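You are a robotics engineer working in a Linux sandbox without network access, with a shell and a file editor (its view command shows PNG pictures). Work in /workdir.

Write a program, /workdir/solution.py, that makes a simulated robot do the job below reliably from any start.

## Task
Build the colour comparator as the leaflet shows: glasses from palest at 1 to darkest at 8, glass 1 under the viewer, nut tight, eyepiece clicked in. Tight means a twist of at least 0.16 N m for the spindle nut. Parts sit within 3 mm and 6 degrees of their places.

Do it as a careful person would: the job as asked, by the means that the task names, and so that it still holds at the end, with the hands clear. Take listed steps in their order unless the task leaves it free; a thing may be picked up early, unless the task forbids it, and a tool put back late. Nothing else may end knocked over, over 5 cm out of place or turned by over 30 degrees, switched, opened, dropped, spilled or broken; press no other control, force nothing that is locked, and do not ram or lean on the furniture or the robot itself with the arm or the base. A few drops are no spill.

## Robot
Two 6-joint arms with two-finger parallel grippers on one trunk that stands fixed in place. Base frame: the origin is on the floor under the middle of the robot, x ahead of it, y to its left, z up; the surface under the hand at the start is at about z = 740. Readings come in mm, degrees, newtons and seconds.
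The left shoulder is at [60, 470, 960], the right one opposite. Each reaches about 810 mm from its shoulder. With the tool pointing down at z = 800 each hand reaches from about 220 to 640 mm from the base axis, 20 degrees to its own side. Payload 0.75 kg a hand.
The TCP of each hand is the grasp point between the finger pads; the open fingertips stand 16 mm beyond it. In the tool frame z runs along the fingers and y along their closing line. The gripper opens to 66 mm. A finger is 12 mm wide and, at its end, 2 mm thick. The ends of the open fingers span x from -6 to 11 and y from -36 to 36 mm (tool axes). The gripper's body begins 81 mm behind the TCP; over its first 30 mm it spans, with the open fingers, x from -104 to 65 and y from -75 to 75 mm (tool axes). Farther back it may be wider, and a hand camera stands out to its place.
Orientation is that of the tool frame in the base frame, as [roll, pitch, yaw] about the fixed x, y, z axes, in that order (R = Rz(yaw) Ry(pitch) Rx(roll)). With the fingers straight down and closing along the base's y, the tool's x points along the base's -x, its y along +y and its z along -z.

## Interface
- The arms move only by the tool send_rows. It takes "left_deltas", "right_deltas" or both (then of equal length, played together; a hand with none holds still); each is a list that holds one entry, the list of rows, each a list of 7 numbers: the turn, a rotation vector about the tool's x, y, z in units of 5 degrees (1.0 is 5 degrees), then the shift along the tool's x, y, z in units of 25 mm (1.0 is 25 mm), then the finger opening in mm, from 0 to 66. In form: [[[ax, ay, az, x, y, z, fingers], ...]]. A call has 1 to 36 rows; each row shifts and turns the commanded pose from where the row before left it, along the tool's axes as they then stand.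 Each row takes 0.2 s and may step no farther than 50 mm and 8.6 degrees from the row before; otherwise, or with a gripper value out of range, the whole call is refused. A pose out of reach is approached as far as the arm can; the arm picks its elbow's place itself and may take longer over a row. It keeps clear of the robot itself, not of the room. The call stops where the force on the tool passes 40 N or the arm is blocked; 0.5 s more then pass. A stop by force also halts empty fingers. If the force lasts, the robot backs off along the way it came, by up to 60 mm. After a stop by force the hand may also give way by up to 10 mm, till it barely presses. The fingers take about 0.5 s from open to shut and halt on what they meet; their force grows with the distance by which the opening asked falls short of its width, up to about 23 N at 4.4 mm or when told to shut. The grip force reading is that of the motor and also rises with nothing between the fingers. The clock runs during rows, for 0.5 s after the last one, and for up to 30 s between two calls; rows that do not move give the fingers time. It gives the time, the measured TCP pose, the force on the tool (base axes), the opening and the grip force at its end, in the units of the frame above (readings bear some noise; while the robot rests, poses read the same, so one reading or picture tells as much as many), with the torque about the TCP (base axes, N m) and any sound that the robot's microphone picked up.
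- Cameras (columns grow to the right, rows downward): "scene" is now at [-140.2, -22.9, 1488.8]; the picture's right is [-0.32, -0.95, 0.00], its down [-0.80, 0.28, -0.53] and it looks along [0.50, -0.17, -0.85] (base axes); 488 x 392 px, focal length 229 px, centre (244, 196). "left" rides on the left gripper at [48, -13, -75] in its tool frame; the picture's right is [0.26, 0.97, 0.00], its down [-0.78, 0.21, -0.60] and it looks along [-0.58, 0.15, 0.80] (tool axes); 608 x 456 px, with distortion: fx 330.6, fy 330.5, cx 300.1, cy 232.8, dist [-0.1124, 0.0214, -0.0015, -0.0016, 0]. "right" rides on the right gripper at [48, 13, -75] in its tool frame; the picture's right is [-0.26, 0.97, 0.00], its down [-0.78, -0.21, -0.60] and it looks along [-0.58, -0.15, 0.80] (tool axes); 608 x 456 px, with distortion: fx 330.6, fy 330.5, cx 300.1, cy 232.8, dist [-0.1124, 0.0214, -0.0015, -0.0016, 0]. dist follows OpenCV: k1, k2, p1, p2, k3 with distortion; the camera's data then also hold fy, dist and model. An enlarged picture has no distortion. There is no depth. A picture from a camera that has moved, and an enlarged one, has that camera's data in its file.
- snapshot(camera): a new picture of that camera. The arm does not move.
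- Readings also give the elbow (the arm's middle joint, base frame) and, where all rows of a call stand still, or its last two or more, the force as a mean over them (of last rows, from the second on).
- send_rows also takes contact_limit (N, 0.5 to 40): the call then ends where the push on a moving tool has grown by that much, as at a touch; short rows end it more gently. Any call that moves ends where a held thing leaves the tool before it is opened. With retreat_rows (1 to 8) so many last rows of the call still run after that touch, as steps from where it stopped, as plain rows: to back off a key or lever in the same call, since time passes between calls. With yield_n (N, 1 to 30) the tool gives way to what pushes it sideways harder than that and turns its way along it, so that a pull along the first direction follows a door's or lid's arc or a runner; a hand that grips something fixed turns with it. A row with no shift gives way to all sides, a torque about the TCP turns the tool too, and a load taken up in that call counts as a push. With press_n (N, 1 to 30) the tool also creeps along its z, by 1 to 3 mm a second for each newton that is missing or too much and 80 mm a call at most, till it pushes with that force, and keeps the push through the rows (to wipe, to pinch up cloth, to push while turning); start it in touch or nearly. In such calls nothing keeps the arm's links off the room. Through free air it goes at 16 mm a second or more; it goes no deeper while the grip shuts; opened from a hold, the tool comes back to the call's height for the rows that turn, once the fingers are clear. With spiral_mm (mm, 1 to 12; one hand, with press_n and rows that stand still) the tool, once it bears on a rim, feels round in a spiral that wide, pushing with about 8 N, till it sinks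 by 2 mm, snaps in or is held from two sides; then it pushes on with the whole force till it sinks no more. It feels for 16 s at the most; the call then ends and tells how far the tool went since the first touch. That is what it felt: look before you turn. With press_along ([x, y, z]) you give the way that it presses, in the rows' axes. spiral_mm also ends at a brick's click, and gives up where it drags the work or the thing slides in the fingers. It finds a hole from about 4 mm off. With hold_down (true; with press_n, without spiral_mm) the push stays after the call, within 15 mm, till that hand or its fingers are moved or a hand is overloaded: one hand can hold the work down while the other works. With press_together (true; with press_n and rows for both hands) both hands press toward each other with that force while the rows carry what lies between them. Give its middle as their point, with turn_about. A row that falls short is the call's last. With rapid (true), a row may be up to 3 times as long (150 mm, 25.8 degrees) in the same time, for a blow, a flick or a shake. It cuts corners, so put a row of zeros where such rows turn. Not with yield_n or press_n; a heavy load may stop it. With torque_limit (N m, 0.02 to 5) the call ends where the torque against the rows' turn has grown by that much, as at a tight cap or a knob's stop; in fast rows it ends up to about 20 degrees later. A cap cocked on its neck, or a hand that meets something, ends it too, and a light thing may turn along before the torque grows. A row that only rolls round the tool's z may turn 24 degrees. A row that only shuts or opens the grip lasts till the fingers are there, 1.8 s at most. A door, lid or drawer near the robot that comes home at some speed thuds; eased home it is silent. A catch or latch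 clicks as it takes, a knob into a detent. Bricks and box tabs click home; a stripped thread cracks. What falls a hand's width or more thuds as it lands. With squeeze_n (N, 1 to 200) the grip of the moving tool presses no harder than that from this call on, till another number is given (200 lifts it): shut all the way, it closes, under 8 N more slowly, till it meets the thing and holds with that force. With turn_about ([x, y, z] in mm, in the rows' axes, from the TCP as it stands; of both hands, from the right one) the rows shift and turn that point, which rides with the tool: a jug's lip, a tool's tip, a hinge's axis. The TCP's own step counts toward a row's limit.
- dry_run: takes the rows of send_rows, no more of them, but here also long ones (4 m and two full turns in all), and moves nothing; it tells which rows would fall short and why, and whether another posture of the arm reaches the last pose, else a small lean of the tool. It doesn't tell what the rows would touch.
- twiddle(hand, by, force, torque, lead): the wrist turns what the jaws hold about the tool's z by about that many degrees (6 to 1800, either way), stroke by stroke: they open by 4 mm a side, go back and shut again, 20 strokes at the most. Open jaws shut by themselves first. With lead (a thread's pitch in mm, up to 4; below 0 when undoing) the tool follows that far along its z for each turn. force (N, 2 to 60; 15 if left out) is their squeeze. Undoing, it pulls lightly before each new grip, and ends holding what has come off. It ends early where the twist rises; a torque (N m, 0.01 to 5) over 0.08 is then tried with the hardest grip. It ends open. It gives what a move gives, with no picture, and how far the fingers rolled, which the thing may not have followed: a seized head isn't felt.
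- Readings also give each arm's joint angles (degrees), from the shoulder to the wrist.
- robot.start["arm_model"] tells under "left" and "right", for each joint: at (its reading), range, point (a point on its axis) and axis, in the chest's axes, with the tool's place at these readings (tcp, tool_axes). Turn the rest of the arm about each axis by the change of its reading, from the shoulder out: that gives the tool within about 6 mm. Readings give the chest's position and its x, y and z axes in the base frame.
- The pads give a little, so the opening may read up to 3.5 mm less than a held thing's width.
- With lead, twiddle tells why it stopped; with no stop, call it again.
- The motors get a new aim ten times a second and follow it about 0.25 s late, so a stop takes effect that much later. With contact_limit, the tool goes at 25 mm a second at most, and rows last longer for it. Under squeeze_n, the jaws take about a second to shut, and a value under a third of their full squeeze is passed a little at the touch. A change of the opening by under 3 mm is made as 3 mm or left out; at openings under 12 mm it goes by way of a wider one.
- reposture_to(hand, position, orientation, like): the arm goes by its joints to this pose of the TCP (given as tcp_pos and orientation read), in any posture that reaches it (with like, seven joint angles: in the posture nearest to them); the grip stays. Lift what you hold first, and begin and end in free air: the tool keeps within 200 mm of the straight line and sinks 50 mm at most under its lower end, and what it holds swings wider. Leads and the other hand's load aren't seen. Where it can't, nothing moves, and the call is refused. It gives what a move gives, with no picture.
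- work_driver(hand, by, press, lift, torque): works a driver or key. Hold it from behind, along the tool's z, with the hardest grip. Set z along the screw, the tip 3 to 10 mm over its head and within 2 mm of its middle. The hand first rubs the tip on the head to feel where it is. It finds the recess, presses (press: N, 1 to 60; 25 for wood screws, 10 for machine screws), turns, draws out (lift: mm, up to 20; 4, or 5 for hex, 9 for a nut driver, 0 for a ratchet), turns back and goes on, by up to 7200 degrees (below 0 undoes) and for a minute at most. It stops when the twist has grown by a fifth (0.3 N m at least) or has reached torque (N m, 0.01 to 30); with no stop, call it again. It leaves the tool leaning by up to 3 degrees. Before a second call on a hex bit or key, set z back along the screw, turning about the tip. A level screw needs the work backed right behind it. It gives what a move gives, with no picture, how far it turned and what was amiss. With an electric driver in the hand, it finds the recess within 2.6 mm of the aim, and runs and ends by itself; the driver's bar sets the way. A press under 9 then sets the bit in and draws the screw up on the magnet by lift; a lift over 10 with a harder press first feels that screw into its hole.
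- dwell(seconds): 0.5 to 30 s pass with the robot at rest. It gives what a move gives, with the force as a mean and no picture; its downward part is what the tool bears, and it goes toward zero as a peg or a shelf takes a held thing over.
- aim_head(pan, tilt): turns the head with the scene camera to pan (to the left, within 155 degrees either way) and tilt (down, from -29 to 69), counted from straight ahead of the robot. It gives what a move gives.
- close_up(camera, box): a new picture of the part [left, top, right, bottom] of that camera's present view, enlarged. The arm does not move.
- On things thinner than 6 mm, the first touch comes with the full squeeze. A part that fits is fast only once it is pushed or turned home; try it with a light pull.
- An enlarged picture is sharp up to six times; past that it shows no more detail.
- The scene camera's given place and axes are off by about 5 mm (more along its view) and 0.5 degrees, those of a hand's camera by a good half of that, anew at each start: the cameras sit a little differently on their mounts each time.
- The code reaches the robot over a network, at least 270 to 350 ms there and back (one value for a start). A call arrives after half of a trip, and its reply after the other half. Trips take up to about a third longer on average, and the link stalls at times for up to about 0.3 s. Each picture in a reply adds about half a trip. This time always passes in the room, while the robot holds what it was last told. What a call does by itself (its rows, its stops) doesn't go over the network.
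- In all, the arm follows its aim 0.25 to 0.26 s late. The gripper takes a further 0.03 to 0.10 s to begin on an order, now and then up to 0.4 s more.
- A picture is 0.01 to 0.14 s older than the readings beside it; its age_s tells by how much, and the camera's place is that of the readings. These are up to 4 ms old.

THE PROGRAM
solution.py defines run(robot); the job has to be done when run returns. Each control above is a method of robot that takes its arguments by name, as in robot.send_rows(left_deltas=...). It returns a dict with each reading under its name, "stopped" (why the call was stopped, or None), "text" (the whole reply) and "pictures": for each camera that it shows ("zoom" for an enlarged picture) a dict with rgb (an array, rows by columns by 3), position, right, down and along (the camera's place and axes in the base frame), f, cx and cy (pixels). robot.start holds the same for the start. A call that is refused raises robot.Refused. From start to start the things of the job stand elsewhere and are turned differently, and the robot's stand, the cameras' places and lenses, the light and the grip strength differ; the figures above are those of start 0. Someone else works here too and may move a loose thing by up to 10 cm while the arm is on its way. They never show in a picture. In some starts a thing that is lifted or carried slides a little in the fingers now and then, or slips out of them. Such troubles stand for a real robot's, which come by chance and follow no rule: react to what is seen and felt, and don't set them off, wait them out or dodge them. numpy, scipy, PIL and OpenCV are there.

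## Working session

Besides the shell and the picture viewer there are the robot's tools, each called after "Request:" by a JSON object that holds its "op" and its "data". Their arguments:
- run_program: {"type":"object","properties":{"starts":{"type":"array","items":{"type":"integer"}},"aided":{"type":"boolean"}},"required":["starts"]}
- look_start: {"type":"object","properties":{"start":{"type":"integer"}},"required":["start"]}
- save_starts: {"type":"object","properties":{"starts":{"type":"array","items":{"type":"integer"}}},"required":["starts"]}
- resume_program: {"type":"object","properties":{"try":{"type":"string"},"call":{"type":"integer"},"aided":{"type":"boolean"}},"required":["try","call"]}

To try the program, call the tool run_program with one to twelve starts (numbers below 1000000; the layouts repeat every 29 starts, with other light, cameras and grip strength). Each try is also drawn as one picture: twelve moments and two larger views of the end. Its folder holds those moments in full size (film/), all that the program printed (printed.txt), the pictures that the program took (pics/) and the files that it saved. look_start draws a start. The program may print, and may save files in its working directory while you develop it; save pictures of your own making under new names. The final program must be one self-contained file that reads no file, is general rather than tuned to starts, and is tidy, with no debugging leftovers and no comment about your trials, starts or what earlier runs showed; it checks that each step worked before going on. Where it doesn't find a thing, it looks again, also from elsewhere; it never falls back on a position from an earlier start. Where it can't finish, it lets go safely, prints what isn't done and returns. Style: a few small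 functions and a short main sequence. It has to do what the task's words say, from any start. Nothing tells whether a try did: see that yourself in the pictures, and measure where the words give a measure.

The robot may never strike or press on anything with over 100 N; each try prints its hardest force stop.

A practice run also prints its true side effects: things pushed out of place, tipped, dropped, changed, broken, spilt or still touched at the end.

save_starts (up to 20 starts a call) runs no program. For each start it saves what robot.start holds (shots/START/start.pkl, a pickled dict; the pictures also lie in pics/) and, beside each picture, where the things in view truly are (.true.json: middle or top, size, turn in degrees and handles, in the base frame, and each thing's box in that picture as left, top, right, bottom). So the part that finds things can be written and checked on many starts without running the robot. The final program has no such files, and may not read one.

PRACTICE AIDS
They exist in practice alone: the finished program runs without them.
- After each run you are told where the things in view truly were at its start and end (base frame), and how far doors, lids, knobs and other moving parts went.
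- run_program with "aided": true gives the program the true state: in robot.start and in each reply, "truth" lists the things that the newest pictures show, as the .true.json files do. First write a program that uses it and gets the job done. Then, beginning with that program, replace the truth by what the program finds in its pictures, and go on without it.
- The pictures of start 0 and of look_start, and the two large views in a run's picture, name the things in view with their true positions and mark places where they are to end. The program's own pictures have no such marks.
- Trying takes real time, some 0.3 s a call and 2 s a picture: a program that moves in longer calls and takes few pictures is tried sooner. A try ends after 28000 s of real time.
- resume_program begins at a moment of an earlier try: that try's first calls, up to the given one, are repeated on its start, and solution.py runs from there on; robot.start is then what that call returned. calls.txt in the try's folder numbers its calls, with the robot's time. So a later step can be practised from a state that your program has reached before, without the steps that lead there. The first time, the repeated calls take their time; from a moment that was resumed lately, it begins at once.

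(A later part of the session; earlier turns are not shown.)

Request:
{"op": "run_program", "data": {"starts": [31,33,35,36,38,40,42,44,45,46,48,49]}}

```text
start 31: the program ran to its end; ended at 1300 s after 752 calls; force stops 0; side effects: none; picture: runs/040_start31/film.png
truly, at the start (base frame, mm): comparator base middle [539.0, -58.0, 792.0], turned -180.0 degrees; daylight filter middle [364.0, -286.0, 746.0], turned -45.0 degrees; colour wheel middle [649.0, 115.0, 750.0], turned -167.0 degrees; white glass standard middle [533.0, 70.0, 747.0], turned -178.0 degrees; cream glass standard middle [385.0, 157.0, 747.0], turned 167.0 degrees; yellow glass standard middle [291.0, 126.0, 747.0], turned -86.0 degrees; gold glass standard middle [519.0, 253.0, 747.0], turned -133.0 degrees; orange glass standard middle [391.0, 48.0, 747.0], turned 93.0 degrees; red glass standard middle [470.0, 77.0, 747.0], turned -161.0 degrees; brown glass standard middle [511.0, 151.0, 747.0], turned 169.0 degrees; black glass standard middle [403.0, 218.0, 747.0], turned 113.0 degrees; wheel cover middle [559.0, -377.0, 748.0], turned 169.0 degrees; sample cell middle [486.0, -206.0, 777.0], turned 146.0 degrees; light shield middle [436.0, -283.0, 775.0], turned 131.0 degrees; prism viewer middle [334.0, -381.0, 753.0], turned -23.0 degrees; spindle nut middle [336.0, -203.0, 748.0], turned -147.0 degrees
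truly, at the end (base frame, mm): comparator base middle [444.0, -85.0, 792.0], turned 171.0 degrees; daylight filter middle [442.0, -85.0, 776.0], turned -54.0 degrees; colour wheel middle [483.0, -92.0, 795.0], turned 171.0 degrees; white glass standard middle [442.0, -85.0, 796.0], turned -118.0 degrees; cream glass standard middle [459.0, -58.0, 796.0], turned 102.0 degrees; yellow glass standard middle [491.0, -51.0, 796.0], turned -102.0 degrees; gold glass standard middle [518.0, -68.0, 796.0], turned 95.0 degrees; orange glass standard middle [525.0, -99.0, 796.0], turned 117.0 degrees; red glass standard middle [508.0, -126.0, 796.0], turned -75.0 degrees; brown glass standard middle [477.0, -133.0, 796.0], turned 143.0 degrees; black glass standard middle [450.0, -116.0, 796.0], turned -30.0 degrees; wheel cover middle [483.0, -92.0, 812.0], turned 171.0 degrees; light shield middle [392.0, -78.0, 810.0], turned 152.0 degrees; prism viewer middle [401.0, -78.0, 848.0], turned 171.0 degrees; spindle nut middle [484.0, -91.0, 828.0], turned -115.0 degrees; eyepiece middle [408.0, -79.0, 871.0], turned 160.0 degrees
The colour comparator is built.

start 33: the program ran to its end; ended at 1295 s after 731 calls; force stops 0; side effects: none; picture: runs/040_start33/film.png
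truly, at the start (base frame, mm): comparator base middle [493.0, -80.0, 792.0], turned -87.0 degrees; daylight filter middle [626.0, 43.0, 746.0], turned -138.0 degrees; colour wheel middle [575.0, 205.0, 750.0], turned -110.0 degrees; white glass standard middle [364.0, 376.0, 747.0], turned 24.0 degrees; cream glass standard middle [358.0, 134.0, 747.0], turned 47.0 degrees; yellow glass standard middle [395.0, 76.0, 747.0], turned -10.0 degrees; gold glass standard middle [391.0, 217.0, 747.0], turned -6.0 degrees; orange glass standard middle [312.0, 307.0, 747.0], turned 132.0 degrees; red glass standard middle [351.0, 16.0, 747.0], turned 123.0 degrees; brown glass standard middle [306.0, -9.0, 747.0], turned -179.0 degrees; black glass standard middle [422.0, 307.0, 747.0], turned 36.0 degrees; wheel cover middle [580.0, -333.0, 748.0], turned -121.0 degrees; sample cell middle [617.0, -219.0, 777.0], turned -171.0 degrees; light shield middle [315.0, -131.0, 775.0], turned 49.0 degrees; prism viewer middle [320.0, -387.0, 753.0], turned -81.0 degrees; spindle nut middle [319.0, -242.0, 748.0], turned 122.0 degrees
truly, at the end (base frame, mm): comparator base middle [459.0, -102.0, 792.0], turned -74.0 degrees; daylight filter middle [459.0, -104.0, 776.0], turned 168.0 degrees; colour wheel middle [448.0, -65.0, 795.0], turned -74.0 degrees; white glass standard middle [459.0, -105.0, 796.0], turned 152.0 degrees; cream glass standard middle [428.0, -101.0, 796.0], turned -154.0 degrees; yellow glass standard middle [407.0, -76.0, 796.0], turned 19.0 degrees; gold glass standard middle [411.0, -44.0, 796.0], turned 37.0 degrees; orange glass standard middle [436.0, -24.0, 796.0], turned -91.0 degrees; red glass standard middle [468.0, -28.0, 796.0], turned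 75.0 degrees; brown glass standard middle [488.0, -53.0, 796.0], turned 34.0 degrees; black glass standard middle [485.0, -85.0, 796.0], turned -6.0 degrees; wheel cover middle [447.0, -64.0, 812.0], turned 55.0 degrees; light shield middle [474.0, -152.0, 810.0], turned 45.0 degrees; prism viewer middle [471.0, -143.0, 848.0], turned -74.0 degrees; spindle nut middle [447.0, -64.0, 828.0], turned 165.0 degrees; eyepiece middle [469.0, -137.0, 871.0], turned -65.0 degrees
Trouble: the brown is not where it was.
The colour comparator is built.

start 35: the program ran to its end; ended at 1350 s after 818 calls; force stops 0; side effects: none; picture: runs/040_start35/film.png
truly, at the start (base frame, mm): comparator base middle [485.0, -90.0, 792.0], turned -90.0 degrees; daylight filter middle [334.0, 36.0, 746.0], turned -131.0 degrees; colour wheel middle [447.0, 161.0, 750.0], turned -5.0 degrees; cream glass standard middle [502.0, 69.0, 747.0], turned 70.0 degrees; yellow glass standard middle [316.0, -86.0, 747.0], turned 46.0 degrees; gold glass standard middle [628.0, 112.0, 747.0], turned 50.0 degrees; orange glass standard middle [431.0, 47.0, 747.0], turned -43.0 degrees; red glass standard middle [354.0, 278.0, 747.0], turned -7.0 degrees; black glass standard middle [383.0, -133.0, 747.0], turned -20.0 degrees; wheel cover middle [606.0, -290.0, 748.0], turned 169.0 degrees; sample cell middle [535.0, -497.0, 777.0], turned -113.0 degrees; light shield middle [459.0, -343.0, 775.0], turned 106.0 degrees; prism viewer middle [346.0, -378.0, 753.0], turned 93.0 degrees; spindle nut middle [362.0, -70.0, 748.0], turned -99.0 degrees; eyepiece middle [443.0, -429.0, 754.0], turned 120.0 degrees
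truly, at the end (base frame, mm): comparator base middle [450.0, -108.0, 792.0], turned -78.0 degrees; daylight filter middle [450.0, -110.0, 776.0], turned -139.0 degrees; colour wheel middle [442.0, -70.0, 795.0], turned -77.0 degrees; cream glass standard middle [420.0, -105.0, 796.0], turned 140.0 degrees; yellow glass standard middle [402.0, -79.0, 796.0], turned 42.0 degrees; gold glass standard middle [407.0, -48.0, 796.0], turned 27.0 degrees; orange glass standard middle [432.0, -29.0, 796.0], turned -47.0 degrees; red glass standard middle [464.0, -34.0, 796.0], turned 44.0 degrees; brown glass standard middle [482.0, -60.0, 796.0], turned 115.0 degrees; black glass standard middle [477.0, -92.0, 796.0], turned 59.0 degrees; wheel cover middle [442.0, -69.0, 812.0], turned -60.0 degrees; light shield middle [461.0, -160.0, 810.0], turned 127.0 degrees; prism viewer middle [459.0, -151.0, 848.0], turned -77.0 degrees; spindle nut middle [442.0, -69.0, 828.0], turned -49.0 degrees; eyepiece middle [457.0, -144.0, 871.0], turned -80.0 degrees
Trouble: the gold is not where it was.
The colour comparator is built.

start 36: the program ran to its end; ended at 1262 s after 736 calls; force stops 0; side effects: none; picture: runs/040_start36/film.png
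truly, at the start (base frame, mm): comparator base middle [470.0, -50.0, 792.0], turned -83.0 degrees; daylight filter middle [418.0, 142.0, 746.0], turned 102.0 degrees; colour wheel middle [551.0, 270.0, 750.0], turned -119.0 degrees; white glass standard middle [350.0, 422.0, 747.0], turned -70.0 degrees; cream glass standard middle [416.0, 272.0, 747.0], turned -150.0 degrees; yellow glass standard middle [316.0, 71.0, 747.0], turned 87.0 degrees; gold glass standard middle [333.0, 295.0, 747.0], turned -53.0 degrees; orange glass standard middle [412.0, 360.0, 747.0], turned -153.0 degrees; red glass standard middle [605.0, -80.0, 747.0], turned 56.0 degrees; brown glass standard middle [357.0, 164.0, 747.0], turned -104.0 degrees; wheel cover middle [608.0, -309.0, 748.0], turned -146.0 degrees; sample cell middle [430.0, -316.0, 777.0], turned -70.0 degrees; light shield middle [301.0, -38.0, 775.0], turned -126.0 degrees; prism viewer middle [339.0, -455.0, 753.0], turned 97.0 degrees; spindle nut middle [383.0, -263.0, 748.0], turned -168.0 degrees; eyepiece middle [596.0, -424.0, 754.0], turned 174.0 degrees
truly, at the end (base frame, mm): comparator base middle [430.0, -90.0, 792.0], turned -72.0 degrees; daylight filter middle [431.0, -91.0, 776.0], turned 132.0 degrees; colour wheel middle [418.0, -52.0, 795.0], turned -73.0 degrees; white glass standard middle [430.0, -92.0, 796.0], turned 45.0 degrees; cream glass standard middle [398.0, -88.0, 796.0], turned 22.0 degrees; yellow glass standard middle [378.0, -63.0, 796.0], turned 119.0 degrees; gold glass standard middle [381.0, -31.0, 796.0], turned -4.0 degrees; orange glass standard middle [406.0, -12.0, 796.0], turned 106.0 degrees; red glass standard middle [437.0, -15.0, 796.0], turned 62.0 degrees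; brown glass standard middle [458.0, -39.0, 796.0], turned 177.0 degrees; wheel cover middle [418.0, -52.0, 812.0], turned 171.0 degrees; light shield middle [446.0, -140.0, 810.0], turned -139.0 degrees; prism viewer middle [442.0, -130.0, 848.0], turned -70.0 degrees; spindle nut middle [418.0, -52.0, 828.0], turned -111.0 degrees; eyepiece middle [440.0, -124.0, 871.0], turned 89.0 degrees
The colour comparator is built.

start 38: the program ran to its end; ended at 1688 s after 1014 calls; force stops 0; side effects: none; picture: runs/040_start38/film.png
truly, at the start (base frame, mm): comparator base middle [557.0, 50.0, 792.0], turned 106.0 degrees; daylight filter middle [466.0, 230.0, 746.0], turned -156.0 degrees; colour wheel middle [623.0, 345.0, 750.0], turned -177.0 degrees; white glass standard middle [410.0, 403.0, 747.0], turned -118.0 degrees; cream glass standard middle [467.0, 406.0, 747.0], turned 39.0 degrees; yellow glass standard middle [505.0, 343.0, 747.0], turned 63.0 degrees; gold glass standard middle [383.0, 161.0, 747.0], turned 30.0 degrees; orange glass standard middle [384.0, 100.0, 747.0], turned 172.0 degrees; brown glass standard middle [458.0, 319.0, 747.0], turned -31.0 degrees; black glass standard middle [403.0, 212.0, 747.0], turned 32.0 degrees; wheel cover middle [612.0, -196.0, 748.0], turned 37.0 degrees; sample cell middle [376.0, -308.0, 777.0], turned -101.0 degrees; light shield middle [361.0, 21.0, 775.0], turned -46.0 degrees; prism viewer middle [350.0, -231.0, 753.0], turned -171.0 degrees; spindle nut middle [414.0, -81.0, 748.0], turned 139.0 degrees; eyepiece middle [483.0, -214.0, 754.0], turned -173.0 degrees
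truly, at the end (base frame, mm): comparator base middle [469.0, -34.0, 792.0], turned 71.0 degrees; daylight filter middle [470.0, -32.0, 776.0], turned -123.0 degrees; colour wheel middle [457.0, -71.0, 795.0], turned 71.0 degrees; white glass standard middle [471.0, -33.0, 796.0], turned -86.0 degrees; cream glass standard middle [495.0, -54.0, 796.0], turned -164.0 degrees; yellow glass standard middle [497.0, -86.0, 796.0], turned 32.0 degrees; gold glass standard middle [475.0, -110.0, 796.0], turned 17.0 degrees; brown glass standard middle [417.0, -58.0, 796.0], turned -12.0 degrees; black glass standard middle [439.0, -34.0, 796.0], turned -51.0 degrees; wheel cover middle [456.0, -72.0, 812.0], turned 170.0 degrees; sample cell middle [376.0, -308.0, 777.0], turned -101.0 degrees; light shield middle [361.0, 21.0, 775.0], turned -46.0 degrees; prism viewer middle [350.0, -231.0, 753.0], turned -171.0 degrees; spindle nut middle [939.0, 611.0, 754.0], turned 61.0 degrees; eyepiece middle [483.0, -214.0, 754.0], turned -173.0 degrees; blue-capped vial middle [335.0, -845.0, 756.0], turned -86.0 degrees
Trouble: the nut does not sit right.
Trouble: neither hand can bring the nut.
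Trouble: neither hand can bring the nut.
Trouble: neither hand can bring the nut.
Trouble: neither hand can bring the nut.
Trouble: neither hand can bring the nut.
Trouble: neither hand can bring the nut.
Trouble: neither hand can bring the nut.
Not done: nut, nut tight, cell, shield, viewer, eyepiece, eyepiece clicked in, viewer set straight

start 40: the program ran to its end; ended at 1416 s after 811 calls; force stops 0; side effects: none; picture: runs/040_start40/film.png
truly, at the start (base frame, mm): comparator base middle [439.0, 80.0, 792.0], turned 177.0 degrees; daylight filter middle [422.0, 365.0, 746.0], turned -17.0 degrees; colour wheel middle [563.0, 372.0, 750.0], turned -17.0 degrees; white glass standard middle [429.0, 287.0, 747.0], turned 106.0 degrees; cream glass standard middle [365.0, 323.0, 747.0], turned 9.0 degrees; yellow glass standard middle [392.0, 479.0, 747.0], turned 115.0 degrees; gold glass standard middle [411.0, -32.0, 747.0], turned 109.0 degrees; orange glass standard middle [347.0, 188.0, 747.0], turned -115.0 degrees; red glass standard middle [347.0, 279.0, 747.0], turned -155.0 degrees; brown glass standard middle [636.0, 79.0, 747.0], turned -79.0 degrees; black glass standard middle [609.0, 173.0, 747.0], turned -145.0 degrees; wheel cover middle [505.0, -161.0, 748.0], turned -30.0 degrees; sample cell middle [487.0, 244.0, 777.0], turned 97.0 degrees; light shield middle [317.0, -127.0, 775.0], turned -19.0 degrees; prism viewer middle [402.0, -338.0, 753.0], turned -23.0 degrees; spindle nut middle [386.0, -96.0, 748.0], turned 36.0 degrees
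truly, at the end (base frame, mm): comparator base middle [438.0, 81.0, 792.0], turned 178.0 degrees; daylight filter middle [436.0, 80.0, 776.0], turned -29.0 degrees; colour wheel middle [477.0, 79.0, 795.0], turned 178.0 degrees; white glass standard middle [437.0, 80.0, 796.0], turned 96.0 degrees; cream glass standard middle [450.0, 110.0, 796.0], turned -34.0 degrees; yellow glass standard middle [480.0, 121.0, 796.0], turned 73.0 degrees; gold glass standard middle [509.0, 107.0, 796.0], turned 133.0 degrees; orange glass standard middle [520.0, 77.0, 796.0], turned -50.0 degrees; red glass standard middle [506.0, 47.0, 796.0], turned -92.0 degrees; brown glass standard middle [477.0, 37.0, 796.0], turned -132.0 degrees; black glass standard middle [447.0, 50.0, 796.0], turned -124.0 degrees; wheel cover middle [478.0, 79.0, 812.0], turned -73.0 degrees; sample cell middle [386.0, 82.0, 800.0], turned 71.0 degrees; light shield middle [386.0, 83.0, 810.0], turned -21.0 degrees; prism viewer middle [395.0, 83.0, 848.0], turned 179.0 degrees; spindle nut middle [478.0, 79.0, 828.0], turned 22.0 degrees
Trouble: the viewer does not sit right.
The colour comparator is built.

start 42: the program ran to its end; ended at 1696 s after 976 calls; force stops 0; side effects: none; picture: runs/040_start42/film.png
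truly, at the start (base frame, mm): comparator base middle [561.0, 18.0, 792.0], turned -71.0 degrees; daylight filter middle [435.0, 385.0, 746.0], turned 120.0 degrees; colour wheel middle [602.0, 273.0, 750.0], turned 85.0 degrees; white glass standard middle [356.0, 372.0, 747.0], turned 83.0 degrees; cream glass standard middle [469.0, 449.0, 747.0], turned 51.0 degrees; yellow glass standard middle [360.0, 70.0, 747.0], turned -154.0 degrees; gold glass standard middle [418.0, 126.0, 747.0], turned -144.0 degrees; orange glass standard middle [390.0, -90.0, 747.0], turned -34.0 degrees; red glass standard middle [505.0, 250.0, 747.0], turned -88.0 degrees; brown glass standard middle [287.0, 59.0, 747.0], turned 15.0 degrees; black glass standard middle [313.0, 243.0, 747.0], turned 174.0 degrees; wheel cover middle [559.0, -323.0, 748.0], turned 156.0 degrees; sample cell middle [602.0, -165.0, 777.0], turned -56.0 degrees; light shield middle [403.0, -342.0, 775.0], turned 161.0 degrees; prism viewer middle [393.0, -190.0, 753.0], turned -102.0 degrees; spindle nut middle [430.0, 70.0, 748.0], turned 31.0 degrees
truly, at the end (base frame, mm): comparator base middle [400.0, -77.0, 792.0], turned -29.0 degrees; daylight filter middle [402.0, -78.0, 776.0], turned 32.0 degrees; colour wheel middle [366.0, -58.0, 795.0], turned -30.0 degrees; white glass standard middle [403.0, -78.0, 796.0], turned 114.0 degrees; cream glass standard middle [377.0, -98.0, 796.0], turned 49.0 degrees; yellow glass standard middle [345.0, -94.0, 796.0], turned -179.0 degrees; orange glass standard middle [330.0, -37.0, 796.0], turned -18.0 degrees; red glass standard middle [355.0, -17.0, 796.0], turned -150.0 degrees; brown glass standard middle [386.0, -21.0, 796.0], turned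 27.0 degrees; wheel cover middle [366.0, -58.0, 812.0], turned 152.0 degrees; light shield middle [446.0, -102.0, 810.0], turned 173.0 degrees; prism viewer middle [438.0, -98.0, 848.0], turned -30.0 degrees; spindle nut middle [365.0, -58.0, 828.0], turned 158.0 degrees; eyepiece middle [433.0, -95.0, 871.0], turned -59.0 degrees; blue-capped vial middle [335.0, -895.0, 756.0], turned -86.0 degrees; red-capped vial middle [410.0, -895.0, 756.0], turned -86.0 degrees
Trouble: the left camera does not make out the base.
Trouble: stopped in row 7 (left hand): the held thing left the tool; the commanded pose is now the measured one.
The colour comparator is built.

start 44: the program ran to its end; ended at 1303 s after 758 calls; force stops 0; side effects: none; picture: runs/040_start44/film.png
truly, at the start (base frame, mm): comparator base middle [477.0, 79.0, 792.0], turned -83.0 degrees; colour wheel middle [550.0, 307.0, 750.0], turned 73.0 degrees; white glass standard middle [640.0, 166.0, 747.0], turned 45.0 degrees; cream glass standard middle [394.0, 360.0, 747.0], turned -55.0 degrees; yellow glass standard middle [391.0, 298.0, 747.0], turned -97.0 degrees; gold glass standard middle [606.0, 101.0, 747.0], turned -165.0 degrees; orange glass standard middle [326.0, 257.0, 747.0], turned 34.0 degrees; red glass standard middle [471.0, 469.0, 747.0], turned 41.0 degrees; brown glass standard middle [345.0, 68.0, 747.0], turned -144.0 degrees; black glass standard middle [351.0, 354.0, 747.0], turned -110.0 degrees; wheel cover middle [560.0, -153.0, 748.0], turned 74.0 degrees; sample cell middle [328.0, -222.0, 777.0], turned 134.0 degrees; light shield middle [440.0, -115.0, 775.0], turned -106.0 degrees; prism viewer middle [349.0, -326.0, 753.0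], turned -126.0 degrees; spindle nut middle [349.0, -163.0, 748.0], turned -115.0 degrees; eyepiece middle [494.0, -267.0, 754.0], turned -129.0 degrees
truly, at the end (base frame, mm): comparator base middle [445.0, 100.0, 792.0], turned -71.0 degrees; colour wheel middle [433.0, 137.0, 795.0], turned -71.0 degrees; white glass standard middle [446.0, 98.0, 796.0], turned 96.0 degrees; cream glass standard middle [414.0, 100.0, 796.0], turned -61.0 degrees; yellow glass standard middle [393.0, 124.0, 796.0], turned -97.0 degrees; gold glass standard middle [395.0, 156.0, 796.0], turned -9.0 degrees; orange glass standard middle [419.0, 177.0, 796.0], turned 85.0 degrees; red glass standard middle [450.0, 175.0, 796.0], turned 57.0 degrees; brown glass standard middle [472.0, 152.0, 796.0], turned -111.0 degrees; black glass standard middle [470.0, 119.0, 796.0], turned -115.0 degrees; wheel cover middle [432.0, 137.0, 812.0], turned 124.0 degrees; light shield middle [463.0, 51.0, 810.0], turned -67.0 degrees; prism viewer middle [460.0, 60.0, 848.0], turned -71.0 degrees; spindle nut middle [432.0, 138.0, 828.0], turned -51.0 degrees; eyepiece middle [458.0, 66.0, 871.0], turned -41.0 degrees; blue-capped vial middle [335.0, -845.0, 756.0], turned -86.0 degrees
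The colour comparator is built.

start 45: the program ran to its end; ended at 1596 s after 923 calls; force stops 0; side effects: none; picture: runs/040_start45/film.png
truly, at the start (base frame, mm): comparator base middle [518.0, 46.0, 792.0], turned 10.0 degrees; daylight filter middle [413.0, -199.0, 746.0], turned -136.0 degrees; colour wheel middle [448.0, 336.0, 750.0], turned -12.0 degrees; white glass standard middle [374.0, 107.0, 747.0], turned 22.0 degrees; cream glass standard middle [376.0, 165.0, 747.0], turned -24.0 degrees; gold glass standard middle [618.0, 243.0, 747.0], turned 11.0 degrees; orange glass standard middle [454.0, 215.0, 747.0], turned 101.0 degrees; red glass standard middle [339.0, 415.0, 747.0], turned 114.0 degrees; brown glass standard middle [298.0, -24.0, 747.0], turned -147.0 degrees; black glass standard middle [507.0, 198.0, 747.0], turned 6.0 degrees; wheel cover middle [557.0, -200.0, 748.0], turned -105.0 degrees; sample cell middle [328.0, -92.0, 777.0], turned 140.0 degrees; light shield middle [517.0, -345.0, 775.0], turned 20.0 degrees; prism viewer middle [322.0, -352.0, 753.0], turned 71.0 degrees; spindle nut middle [286.0, 156.0, 748.0], turned -165.0 degrees; eyepiece middle [428.0, -108.0, 754.0], turned -175.0 degrees
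truly, at the end (base frame, mm): comparator base middle [394.0, -8.0, 792.0], turned 21.0 degrees; colour wheel middle [358.0, -22.0, 795.0], turned 20.0 degrees; white glass standard middle [396.0, -9.0, 796.0], turned 11.0 degrees; cream glass standard middle [395.0, -41.0, 796.0], turned -80.0 degrees; yellow glass standard middle [371.0, -62.0, 796.0], turned 23.0 degrees; gold glass standard middle [339.0, -61.0, 796.0], turned 16.0 degrees; orange glass standard middle [318.0, -37.0, 796.0], turned 52.0 degrees; red glass standard middle [319.0, -5.0, 796.0], turned 69.0 degrees; brown glass standard middle [343.0, 17.0, 796.0], turned 161.0 degrees; black glass standard middle [375.0, 15.0, 796.0], turned -169.0 degrees; wheel cover middle [357.0, -22.0, 812.0], turned -160.0 degrees; light shield middle [443.0, 10.0, 810.0], turned 14.0 degrees; prism viewer middle [434.0, 7.0, 848.0], turned 23.0 degrees; spindle nut middle [357.0, -22.0, 828.0], turned -138.0 degrees; eyepiece middle [428.0, 4.0, 871.0], turned -81.0 degrees; blue-capped vial middle [335.0, -845.0, 756.0], turned -86.0 degrees
Trouble: the viewer is not where it was.
Trouble: the fingers do not get down round the eyepiece.
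The colour comparator is built.

start 46: the program ran to its end; ended at 1510 s after 879 calls; force stops 0; side effects: none; picture: runs/040_start46/film.png
truly, at the start (base frame, mm): comparator base middle [523.0, 2.0, 792.0], turned 99.0 degrees; daylight filter middle [505.0, 261.0, 746.0], turned 134.0 degrees; colour wheel middle [557.0, 387.0, 750.0], turned -173.0 degrees; white glass standard middle [365.0, 87.0, 747.0], turned -169.0 degrees; cream glass standard middle [416.0, 152.0, 747.0], turned -74.0 degrees; yellow glass standard middle [362.0, 311.0, 747.0], turned 142.0 degrees; gold glass standard middle [419.0, 224.0, 747.0], turned -120.0 degrees; red glass standard middle [402.0, 34.0, 747.0], turned -74.0 degrees; brown glass standard middle [408.0, -101.0, 747.0], turned 104.0 degrees; black glass standard middle [495.0, 198.0, 747.0], turned -37.0 degrees; wheel cover middle [639.0, -240.0, 748.0], turned 124.0 degrees; sample cell middle [422.0, -276.0, 777.0], turned 17.0 degrees; light shield middle [308.0, -49.0, 775.0], turned -119.0 degrees; prism viewer middle [321.0, -215.0, 753.0], turned 55.0 degrees; spindle nut middle [294.0, 25.0, 748.0], turned 30.0 degrees; eyepiece middle [498.0, -210.0, 754.0], turned 34.0 degrees
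truly, at the end (base frame, mm): comparator base middle [464.0, -34.0, 792.0], turned 73.0 degrees; daylight filter middle [465.0, -33.0, 776.0], turned 57.0 degrees; colour wheel middle [453.0, -72.0, 795.0], turned 73.0 degrees; white glass standard middle [465.0, -33.0, 796.0], turned 177.0 degrees; cream glass standard middle [490.0, -54.0, 796.0], turned 7.0 degrees; yellow glass standard middle [492.0, -85.0, 796.0], turned 86.0 degrees; gold glass standard middle [472.0, -110.0, 796.0], turned -155.0 degrees; red glass standard middle [416.0, -93.0, 796.0], turned -126.0 degrees; brown glass standard middle [413.0, -61.0, 796.0], turned -147.0 degrees; black glass standard middle [433.0, -36.0, 796.0], turned 110.0 degrees; wheel cover middle [453.0, -73.0, 812.0], turned 107.0 degrees; light shield middle [480.0, 16.0, 810.0], turned -107.0 degrees; prism viewer middle [477.0, 7.0, 848.0], turned 73.0 degrees; spindle nut middle [453.0, -72.0, 828.0], turned 39.0 degrees; eyepiece middle [476.0, 1.0, 871.0], turned -87.0 degrees; blue-capped vial middle [335.0, -845.0, 756.0], turned -86.0 degrees
The colour comparator is built.

start 48: the program ran to its end; ended at 1277 s after 739 calls; force stops 0; side effects: none; picture: runs/040_start48/film.png
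truly, at the start (base frame, mm): comparator base middle [459.0, -196.0, 792.0], turned 167.0 degrees; daylight filter middle [278.0, -202.0, 746.0], turned 90.0 degrees; colour wheel middle [525.0, 74.0, 750.0], turned -90.0 degrees; white glass standard middle [286.0, 259.0, 747.0], turned -167.0 degrees; cream glass standard middle [493.0, 263.0, 747.0], turned -25.0 degrees; yellow glass standard middle [289.0, 80.0, 747.0], turned 45.0 degrees; gold glass standard middle [383.0, -72.0, 747.0], turned 11.0 degrees; orange glass standard middle [336.0, -2.0, 747.0], turned 34.0 degrees; red glass standard middle [567.0, -16.0, 747.0], turned -31.0 degrees; brown glass standard middle [457.0, -72.0, 747.0], turned 117.0 degrees; black glass standard middle [396.0, 243.0, 747.0], turned -36.0 degrees; wheel cover middle [588.0, -380.0, 748.0], turned 93.0 degrees; sample cell middle [412.0, -422.0, 777.0], turned 78.0 degrees; light shield middle [415.0, -335.0, 775.0], turned 134.0 degrees; prism viewer middle [345.0, -522.0, 753.0], turned -52.0 degrees; spindle nut middle [294.0, -367.0, 748.0], turned -155.0 degrees
truly, at the end (base frame, mm): comparator base middle [458.0, -198.0, 792.0], turned 166.0 degrees; daylight filter middle [456.0, -197.0, 776.0], turned 55.0 degrees; colour wheel middle [497.0, -207.0, 795.0], turned 166.0 degrees; white glass standard middle [457.0, -197.0, 796.0], turned 160.0 degrees; cream glass standard middle [476.0, -171.0, 796.0], turned -61.0 degrees; yellow glass standard middle [508.0, -166.0, 796.0], turned 11.0 degrees; gold glass standard middle [534.0, -185.0, 796.0], turned -7.0 degrees; orange glass standard middle [538.0, -217.0, 796.0], turned 7.0 degrees; red glass standard middle [519.0, -243.0, 796.0], turned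 60.0 degrees; brown glass standard middle [487.0, -248.0, 796.0], turned 94.0 degrees; black glass standard middle [462.0, -229.0, 796.0], turned -175.0 degrees; wheel cover middle [497.0, -207.0, 812.0], turned -12.0 degrees; light shield middle [408.0, -185.0, 810.0], turned 149.0 degrees; prism viewer middle [417.0, -187.0, 848.0], turned 166.0 degrees; spindle nut middle [497.0, -208.0, 828.0], turned -100.0 degrees; eyepiece middle [423.0, -188.0, 871.0], turned 123.0 degrees
The colour comparator is built.

start 49: the program ran to its end; ended at 1682 s after 1001 calls; force stops 0; side effects: none; picture: runs/040_start49/film.png
truly, at the start (base frame, mm): comparator base middle [548.0, 50.0, 792.0], turned 85.0 degrees; daylight filter middle [409.0, 184.0, 746.0], turned -138.0 degrees; colour wheel middle [536.0, 289.0, 750.0], turned -47.0 degrees; white glass standard middle [412.0, -28.0, 747.0], turned 140.0 degrees; cream glass standard middle [305.0, 131.0, 747.0], turned -133.0 degrees; yellow glass standard middle [407.0, 408.0, 747.0], turned -20.0 degrees; gold glass standard middle [378.0, 359.0, 747.0], turned -40.0 degrees; orange glass standard middle [523.0, 436.0, 747.0], turned -63.0 degrees; red glass standard middle [298.0, 196.0, 747.0], turned -164.0 degrees; brown glass standard middle [419.0, 263.0, 747.0], turned 57.0 degrees; black glass standard middle [347.0, 485.0, 747.0], turned 23.0 degrees; wheel cover middle [519.0, -308.0, 748.0], turned 118.0 degrees; sample cell middle [369.0, 63.0, 777.0], turned 115.0 degrees; light shield middle [348.0, -28.0, 775.0], turned 172.0 degrees; prism viewer middle [373.0, -378.0, 753.0], turned 67.0 degrees; spindle nut middle [393.0, -85.0, 748.0], turned -98.0 degrees
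truly, at the end (base frame, mm): comparator base middle [410.0, -11.0, 792.0], turned 33.0 degrees; daylight filter middle [412.0, -10.0, 776.0], turned 116.0 degrees; colour wheel middle [378.0, -32.0, 795.0], turned 34.0 degrees; white glass standard middle [412.0, -9.0, 796.0], turned 131.0 degrees; yellow glass standard middle [401.0, -68.0, 796.0], turned 3.0 degrees; gold glass standard middle [370.0, -74.0, 796.0], turned 126.0 degrees; orange glass standard middle [343.0, -57.0, 796.0], turned -95.0 degrees; red glass standard middle [336.0, -25.0, 796.0], turned 102.0 degrees; brown glass standard middle [354.0, 2.0, 796.0], turned 22.0 degrees; black glass standard middle [385.0, 8.0, 796.0], turned 16.0 degrees; wheel cover middle [376.0, -33.0, 812.0], turned 154.0 degrees; sample cell middle [453.0, 17.0, 800.0], turned 148.0 degrees; light shield middle [453.0, 17.0, 810.0], turned -144.0 degrees; prism viewer middle [446.0, 12.0, 848.0], turned 34.0 degrees; spindle nut middle [377.0, -33.0, 828.0], turned -101.0 degrees; eyepiece middle [441.0, 8.0, 871.0], turned 45.0 degrees
Trouble: the base is not where it was.
The colour comparator is built.
```

```bash
cd /workdir; grep -n -A60 "STEP mount_nut" runs/040_start38/out.txt | cut -c1-150 | head -70
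```

```text
892:STEP mount_nut clock 947.1 call 613 real 1212 cpu 82
893-  glance [('shield', 0.027)]
894-  route nut right (0, 0) cost 1.5 + 1.7 None
895-  fit098 nut      share 0.60 n 98 inn [0.6 0.2 3.3 0.  0.2 0. ] sd [5.  5.  1.5 1.  1.  3. ] 0.0s
896-  fit099 nut      share 0.87 n 92 inn [ 0.5  0.1 -0.4 -0.2 -0.  -0. ] sd [5.  5.  1.5 1.  1.  3. ] 0.0s
897-  fit100 nut      share 0.84 n 92 inn [ 0.5  0.2 -0.3 -0.1  0.  -0. ] sd [4.2 4.4 1.8 0.9 0.9 3.1] 0.0s
898-     lower 27.5 [-0.47 -0.2   0.36  0.06 -0.02 -0.05] [1.9 2.2 3.1]
899-     lower 17.5 [-0.24 -0.44  0.86 -0.09 -0.07  0.03] [-1.4 -3.4  3.7]
900-     lower 8 [ 0.    0.01  0.67 -0.06 -0.22  0.  ] [ 0.4 -1.8  3.7]
901-     lower 3 [-0.08 -0.4  -0.22 -0.19 -0.05 -0.  ] [-2.5 -4.5  3.8]
902-     lower 0.3 [-0.95  1.49  1.59  0.21 -0.15 -0.11] [-0.7  0.   4.1]
903-  fit101 nut      share 0.89 n 80 inn [ 1.2  0.1 -0.2  0.   0.1 -0.2] sd [1.  0.9 1.  1.1 1.2 1.5] 0.1s
904-  fit102 base     share 1.00 n 91 inn [-0.7  0.2  0.2 -0.  -0.   0. ] sd [4.3 4.3 1.9 0.4 0.4 3. ] 0.3s
905-     lower 12 [ 0.25  0.35 -0.61  0.6   0.11 -0.28] [15.5 16.1 -1.8]
906-     lower 8 [ 1.35  1.04  3.08  0.8  -0.25  0.01] [15.1 16.4 -0.8]
907-     lower 5 [0.35 0.84 1.1  0.75 0.1  0.11] [2.1 2.6 3.8]
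908-     lower 2.5 [-0.56 -1.36 -2.02 -0.02  0.49 -0.19] [-14.5 -13.8  -1.2]
909-  pressed [453.83 -71.43 850.02] [-9.2 -9.4 12.5]
910-  rolled [447.04 -63.44 845.59] [-8.4 -2.9  5.7] 0.08
911-  fit103 base     share 1.00 n 32 inn [ 1.  -0.2  0.3  0.  -0.  -0. ] sd [4.2 4.2 1.3 0.4 0.4 3. ] 0.2s
912-  fit104 nut      share 0.02 n 76 inn [-0.3  0.5  0.8 -0.9  0.7  0. ] sd [1.5 1.5 3.  2.5 2.5 3. ] 0.2s
913-  fit105 base     share 0.82 n 329 inn [-0.1  0.4 -0.1  0.  -0.1 -0. ] sd [5.1 5.1 4.8 0.5 0.5 3. ] 0.5s
914-  fit106 nut      share 0.14 n 94 inn [ 0.  -2.2 -8.8  1.2 -1.   0. ] sd [1.5 1.5 3.  2.5 2.5 3. ] 0.3s
915-  fit107 base     share 0.62 n 344 inn [-0.3  0.3 -0.3  0.  -0.   0.1] sd [4.5 4.3 1.9 0.4 0.4 3. ] 0.4s
916-  fit108 nut      share -0.11 n 94 inn [-0.2 -0.1  1.   1.3 -1.6 -0. ] sd [1.5 1.5 3.  2.5 2.5 3. ] 0.3s
917-  fit109 base     share 0.71 n 349 inn [ 0.6 -0.1 -0.4  0.2 -0.1 -0.1] sd [4.4 4.4 1.6 0.4 0.4 3. ] 0.4s
918-  fit110 nut      share -0.08 n 94 inn [ 0.1 -0.4 -0.5  0.  -0.3  0. ] sd [1.5 1.5 3.  2.5 2.5 3. ] 0.3s
919-TROUBLE the nut does not sit right
920-       viewer 0.90 0.82 0.75 [ 347.78 -229.82  739.98] 0 -171
921-       viewer 0.78 0.55 0.75 [ 347.89 -229.83  739.99] 0 9
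922-       viewer 0.89 0.82 0.75 [ 347.78 -229.82  739.98] 0 -171
923-       viewer 0.78 0.55 0.75 [ 347.9  -229.83  739.99] 0 9
924-       viewer 0.61 0.57 0.66 [ 360.92 -227.77  739.99] 0 9
925-       viewer 0.54 0.30 0.66 [ 361.13 -227.73  740.  ] 0 -171
926-   find viewer 740 0.84
927-       cell 0.70 0.77 0.57 [ 373.85 -305.86  740.01] 0 0
928-       cell 0.72 0.77 0.57 [ 373.87 -305.86  740.01] 0 0
929-       cell 0.44 0.52 0.58 [ 352.86 -295.72  756.29] 88 -29
930-       cell 0.42 0.41 0.58 [ 421.35 -334.63  756.29] 88 150
931-       cell 0.48 0.52 0.58 [ 352.95 -295.61  756.29] 88 -29
932-       cell 0.39 0.35 0.58 [ 416.79 -333.07  756.29] 88 149
933-   find cell 740 0.71
934-       shield 0.87 0.87 0.71 [359.17  22.07 740.  ] 0 0
935-       shield 0.88 0.87 0.71 [359.18  22.08 740.  ] 0 0
936-       shield 0.34 0.18 0.46 [ 448.46 -198.39  740.  ] 0 0
937-   find shield 740 0.84
938-       eyepiece 0.48 0.36 0.75 [ 475.86 -204.36  740.  ] 0 0
939-       eyepiece 0.47 0.30 0.75 [ 471.53 -203.27  740.  ] 0 0
940-       eyepiece 0.38 0.32 0.15 [ 471.58 -204.73  740.  ] 0 0
941-       eyepiece 0.73 0.66 0.75 [ 457.3  -214.58  753.85] 88 7
942-       eyepiece 0.49 0.29 0.75 [ 497.44 -210.69  753.84] 88 177
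943-       eyepiece 0.75 0.65 0.75 [ 457.3  -214.68  753.85] 88 7
944-       eyepiece 0.50 0.24 0.75 [ 497.03 -207.69  753.84] 88 -164
945-       eyepiece 0.46 0.47 0.15 [ 500.02 -205.55  753.85] 88 -168
946-       eyepiece 0.75 0.65 0.15 [ 457.33 -214.68  753.85] 88 7
947-       eyepiece 0.47 0.20 0.75 [ 473.74 -207.95  781.  ] 180 -180
948-       eyepiece 0.43 0.25 0.75 [ 480.23 -206.97  781.  ] 180 180
949-       eyepiece 0.45 0.25 0.16 [ 480.28 -206.89  781.  ] 180 180
950-   find eyepiece 740 0.71
951-   find nut 740 0
952-   find nut 805.8765287135687 0
```

```bash
cd /workdir && for r in runs/03[89]_start* runs/040_start*; do echo -n "$r "; grep -A1 -B1 "  pressed" $r/out.txt | tr '\n' ' ' | cut -c1-200; echo; done
```

```text
runs/038_start16      lower 0.5 [-0.35  0.18 -0.73 -0.26 -0.1  -0.09] [-5.1  8.7  0.9]   pressed [364.98   8.02 848.27] [-1.5  3.8 14.1]   rolled [363.28   9.14 845.61] [ 3.3 -4.9 16.9] 0.07 

runs/038_start17      lower 0.5 [ 0.54 -0.28 -0.4  -0.14 -0.13 -0.11] [-10.5 -11.9  -0.3]   pressed [421.73 -85.   848.6 ] [ 6.8  8.8 15.1]   rolled [421.85 -83.91 847.89] [14.4 17.6 12.8] 0.04 

runs/038_start18 
runs/038_start19      lower 0.5 [-0.52  0.56  0.03 -0.19  0.06 -0.13] [-1.6 -0.2  3.8]   pressed [ 495.58 -204.67  847.06] [-6.7 -5.3  7.8]   rolled [ 496.49 -202.68  845.76] [-0.1 -1.1  6.4] 0.02 

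runs/038_start20      lower 0.5 [ 0.24 -0.16 -1.24 -0.05  0.44  0.  ] [-15.2  12.7   0.5]   pressed [485.07 109.45 847.85] [-3.7  4.   9.7]   rolled [483.56 109.94 847.28] [-5.2  4.1 12.2] 0.08 

runs/038_start21      lower 0.5 [ 0.29  0.22 -0.14  0.04  0.09  0.02] [-7.4 -9.8  1.1]   pressed [437.16 -47.18 849.43] [ 9.4 10.  16.2]   rolled [435.52 -51.13 847.98] [ 4.1  4.6 17. ] 0.08 

runs/038_start22 
runs/038_start23      lower 0.5 [-0.17 -0.89 -2.96 -0.63 -0.16  0.07] [-12.5 -15.   -0.4]   pressed [410.43 -31.1  847.8 ] [-2.3 -1.3 12. ]   rolled [410.69 -28.79 843.  ] [ 9.7 12.3 11.7] 0.09 

runs/038_start24      lower 0.5 [-0.03  0.59  1.06  0.62 -0.32 -0.02] [-5.8 -5.3  2.9]   pressed [427.36 -70.84 845.52] [-2.6 -2.  10.1]   rolled [427.83 -69.11 844.52] [-6.2 -6.1  4.9] 0.07 

runs/038_start25 
runs/038_start26      lower 0.5 [ 0.31 -0.5  -0.39  0.06  0.06 -0.13] [-5.6  2.5  1.4]   pressed [484.   199.17 848.34] [ 9.2 -6.2 16.2]   rolled [482.7  199.48 847.75] [10.9 -7.6 15.6] 0.11 

runs/038_start27      lower 2.5 [-0.67 -0.09 -2.63  0.18  0.41  0.13] [-18.5 -11.4   0.1]   pressed [ 522.22 -164.3   847.74] [10.   5.8 12.6]   rolled [ 523.82 -160.79  846.41] [10.   7.5  8.5] 0.13 

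runs/039_start18      lower 0.5 [ 1.18  0.21  1.03  0.28 -0.31  0.14] [0.4 0.2 2.1]   pressed [404.92 -34.69 846.72] [ 0.6  1.7 11.5]   rolled [405.57 -32.5  846.12] [11.4 14.6 16.1] -0.01 

runs/039_start22      lower 0.5 [-0.23 -1.01 -0.82 -0.39 -0.16  0.22] [-9.7 -8.1  0.9]   pressed [ 459.86 -114.37  846.97] [-0.8  1.2 11.6]   rolled [ 458.36 -118.42  845.47] [-10.6  -9.5  11.1] 0.07 

runs/039_start25      lower 0.5 [ 0.73 -0.58  0.02 -0.02 -0.21 -0.12] [-4.  -4.3  1.2]   pressed [405.47 -39.95 849.03] [-3.7 -3.9  9.5]   rolled [405.67 -39.35 848.54] [ 8.3  8.8 13.8] 0.12 

runs/039_start28      lower 2.5 [-0.84 -1.51 -2.74 -0.09  0.78  0.08] [-11.8 -13.6  -0.5]   pressed [435.37 -29.71 847.04] [-5.  -5.9 11. ]   rolled [436.16 -29.72 846.64] [ 9.7 10.2 12.7] 0.05 

runs/039_start29      lower 0.5 [ 0.01  0.06  2.5   0.25  0.21 -0.01] [-7.  -5.8  1.7]   pressed [ 475.33 -109.06  848.71] [12.8  9.2 15.6]   rolled [ 475.23 -109.19  847.76] [-6.3 -4.9  9.2] 0.04 

runs/039_start30      lower 0.5 [-0.04 -0.05  1.31 -0.05  0.35 -0.12] [-5.9 -7.7  1.2]   pressed [391.48 -33.99 850.15] [10.7 11.7 14.7]   rolled [391.38 -33.29 849.87] [ 2.2  1.6 10.2] 0.05 

runs/039_start32      lower 0.5 [-0.11  0.14 -0.97  0.01  0.1  -0.03] [-6.2 -9.2 -0.1]   pressed [374.32  -7.81 847.79] [-4.6 -6.9 10.9]   rolled [374.51  -5.61 845.06] [10.5 17.9 13.7] 0.11 

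runs/039_start34      lower 0.5 [-0.49 -0.14 -1.45 -0.16  0.49  0.21] [-13.8 -11.3  -0.6]   pressed [ 461.68 -108.55  848.05] [ 3.7  3.2 14.2]   rolled [ 462.13 -107.91  846.44] [ 1.9  2.4 10.3] 0.09 

runs/039_start37      lower 0.5 [-0.04 -0.23 -0.98  0.49  0.18 -0.01] [-16.8  -9.4  -1. ]   pressed [ 538.27 -198.1   848.12] [-1.3 -0.1 12.2]   rolled [ 540.07 -195.    847.33] [6.6 3.7 6.2] 0.11 

runs/039_start39      lower 0.5 [-0.51  1.07  0.31 -0.   -0.41  0.02] [-4.  -6.4  0.9]   pressed [419.83 -54.76 847.98] [ 6.2  6.2 14.3]   rolled [419.28 -56.32 844.12] [-3.3 -6.6 11.9] 0.07 

runs/039_start41      lower 2.5 [ 1.31  0.89 -2.84 -0.06  0.19  0.05] [-17.4 -17.9  -2.4]   pressed [480.32 -68.69 845.94] [-11.2 -11.2  12. ]   rolled [479.01 -69.41 839.41] [-4.8 -3.6  9.6] 0.05 

runs/039_start43      lower 0.5 [ 1.07  1.03  2.06  0.97 -0.29  0.15] [3.4 2.3 3.3]   pressed [ 513.77 -126.31  848.96] [-11.8  -7.5  10.7]   rolled [ 513.3  -129.82  847.4 ] [-2.  -2.  16.4] 0.05 

runs/040_start31      lower 0.5 [-0.97 -0.62 -2.25 -0.5   0.54 -0.1 ] [-17.1 -15.   -1.6]   pressed [484.24 -92.31 848.5 ] [12.3 10.8 18.1]   rolled [484.86 -90.61 847.81] [10.5 10.1 15.4] 0.05 

runs/040_start33      lower 0.5 [-0.37 -0.12 -1.58 -0.02  0.22 -0.14] [-13.1 -14.1  -0.8]   pressed [447.45 -62.19 848.92] [12.3 11.8 17.8]   rolled [446.33 -64.78 848.12] [-5.3 -3.7 11.7] 0.04 

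runs/040_start35      lower 0.5 [-1.03 -0.31 -2.06  0.59  0.94 -0.15] [-16.  -15.6  -0.1]   pressed [440.26 -67.78 847.89] [10.2 13.5 15.5]   rolled [440.75 -64.48 844.47] [10.4 13.5  9.2] 0.12 

runs/040_start36      lower 0.5 [ 0.46 -0.36  0.15 -0.03 -0.57 -0.37] [-6.3 -9.1  1. ]   pressed [417.17 -50.62 848.84] [10.4 10.7 15.3]   rolled [417.68 -48.13 848.16] [5.8 5.7 7.5] 0.07 

runs/040_start38      lower 2.5 [-0.56 -1.36 -2.02 -0.02  0.49 -0.19] [-14.5 -13.8  -1.2]   pressed [453.83 -71.43 850.02] [-9.2 -9.4 12.5]   rolled [447.04 -63.44 845.59] [-8.4 -2.9  5.7] 0.08 

runs/040_start40      lower 0.5 [-0.41  0.15 -0.74  0.34 -0.11 -0.19] [-9.5  7.6  0.6]   pressed [479.87  79.8  848.4 ] [-4.5  3.3 11.5]   rolled [480.37  79.3  848.2 ] [-11.    8.8   9.7] 0.05 

runs/040_start42      lower 2.5 [ 0.51 -0.86 -2.03 -0.3   0.37 -0.17] [ -9.3 -12.4  -1. ]   pressed [365.39 -59.18 849.13] [-5.9 -5.8 11.6]   rolled [365.   -60.78 848.27] [ 2.2  3.4 18.1] 0.1 

runs/040_start44      lower 0.5 [-0.53 -0.25 -0.34  0.15  0.17  0.09] [-1.6  3.   1.3]   pressed [429.12 136.65 849.85] [ 1.5 -0.3 13.5]   rolled [426.09 137.6  848.22] [-4.3  4.3 15.7] 0.06 

runs/040_start45      lower 0.5 [-0.29 -0.5   1.42 -0.45  0.64  0.09] [-3.4  5.3  2.6]   pressed [364.39 -16.39 847.86] [  9.9 -14.5  16.9]   rolled [365.39 -16.99 845.57] [ 2.5 -3.7  7.2] 0.06 

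runs/040_start46      lower 0.5 [ 0.55 -0.22  0.98  0.01 -0.34 -0.23] [1.1 0.  3.4]   pressed [451.54 -73.06 846.04] [ 4.   3.5 11.7]   rolled [450.91 -74.53 845.08] [-1.  -1.7 10.8] 0.02 

runs/040_start48      lower 0.5 [-0.    0.01  0.64  0.1   0.31  0.09] [-9.2 -5.3  1.2]   pressed [ 495.86 -204.49  847.9 ] [ 1.4  1.4 10.5]   rolled [ 495.86 -204.67  847.11] [-1.5 -2.7  8.3] 0.01 

runs/040_start49      lower 0.5 [-0.6  -0.4  -0.71 -0.18 -0.22 -0.01] [ -8.  -11.2   0.7]   pressed [374.03 -36.   849.  ] [ 7.8 10.2 17.2]   rolled [374.45 -34.18 847.55] [6.  8.3 9.8] 0.11 
```

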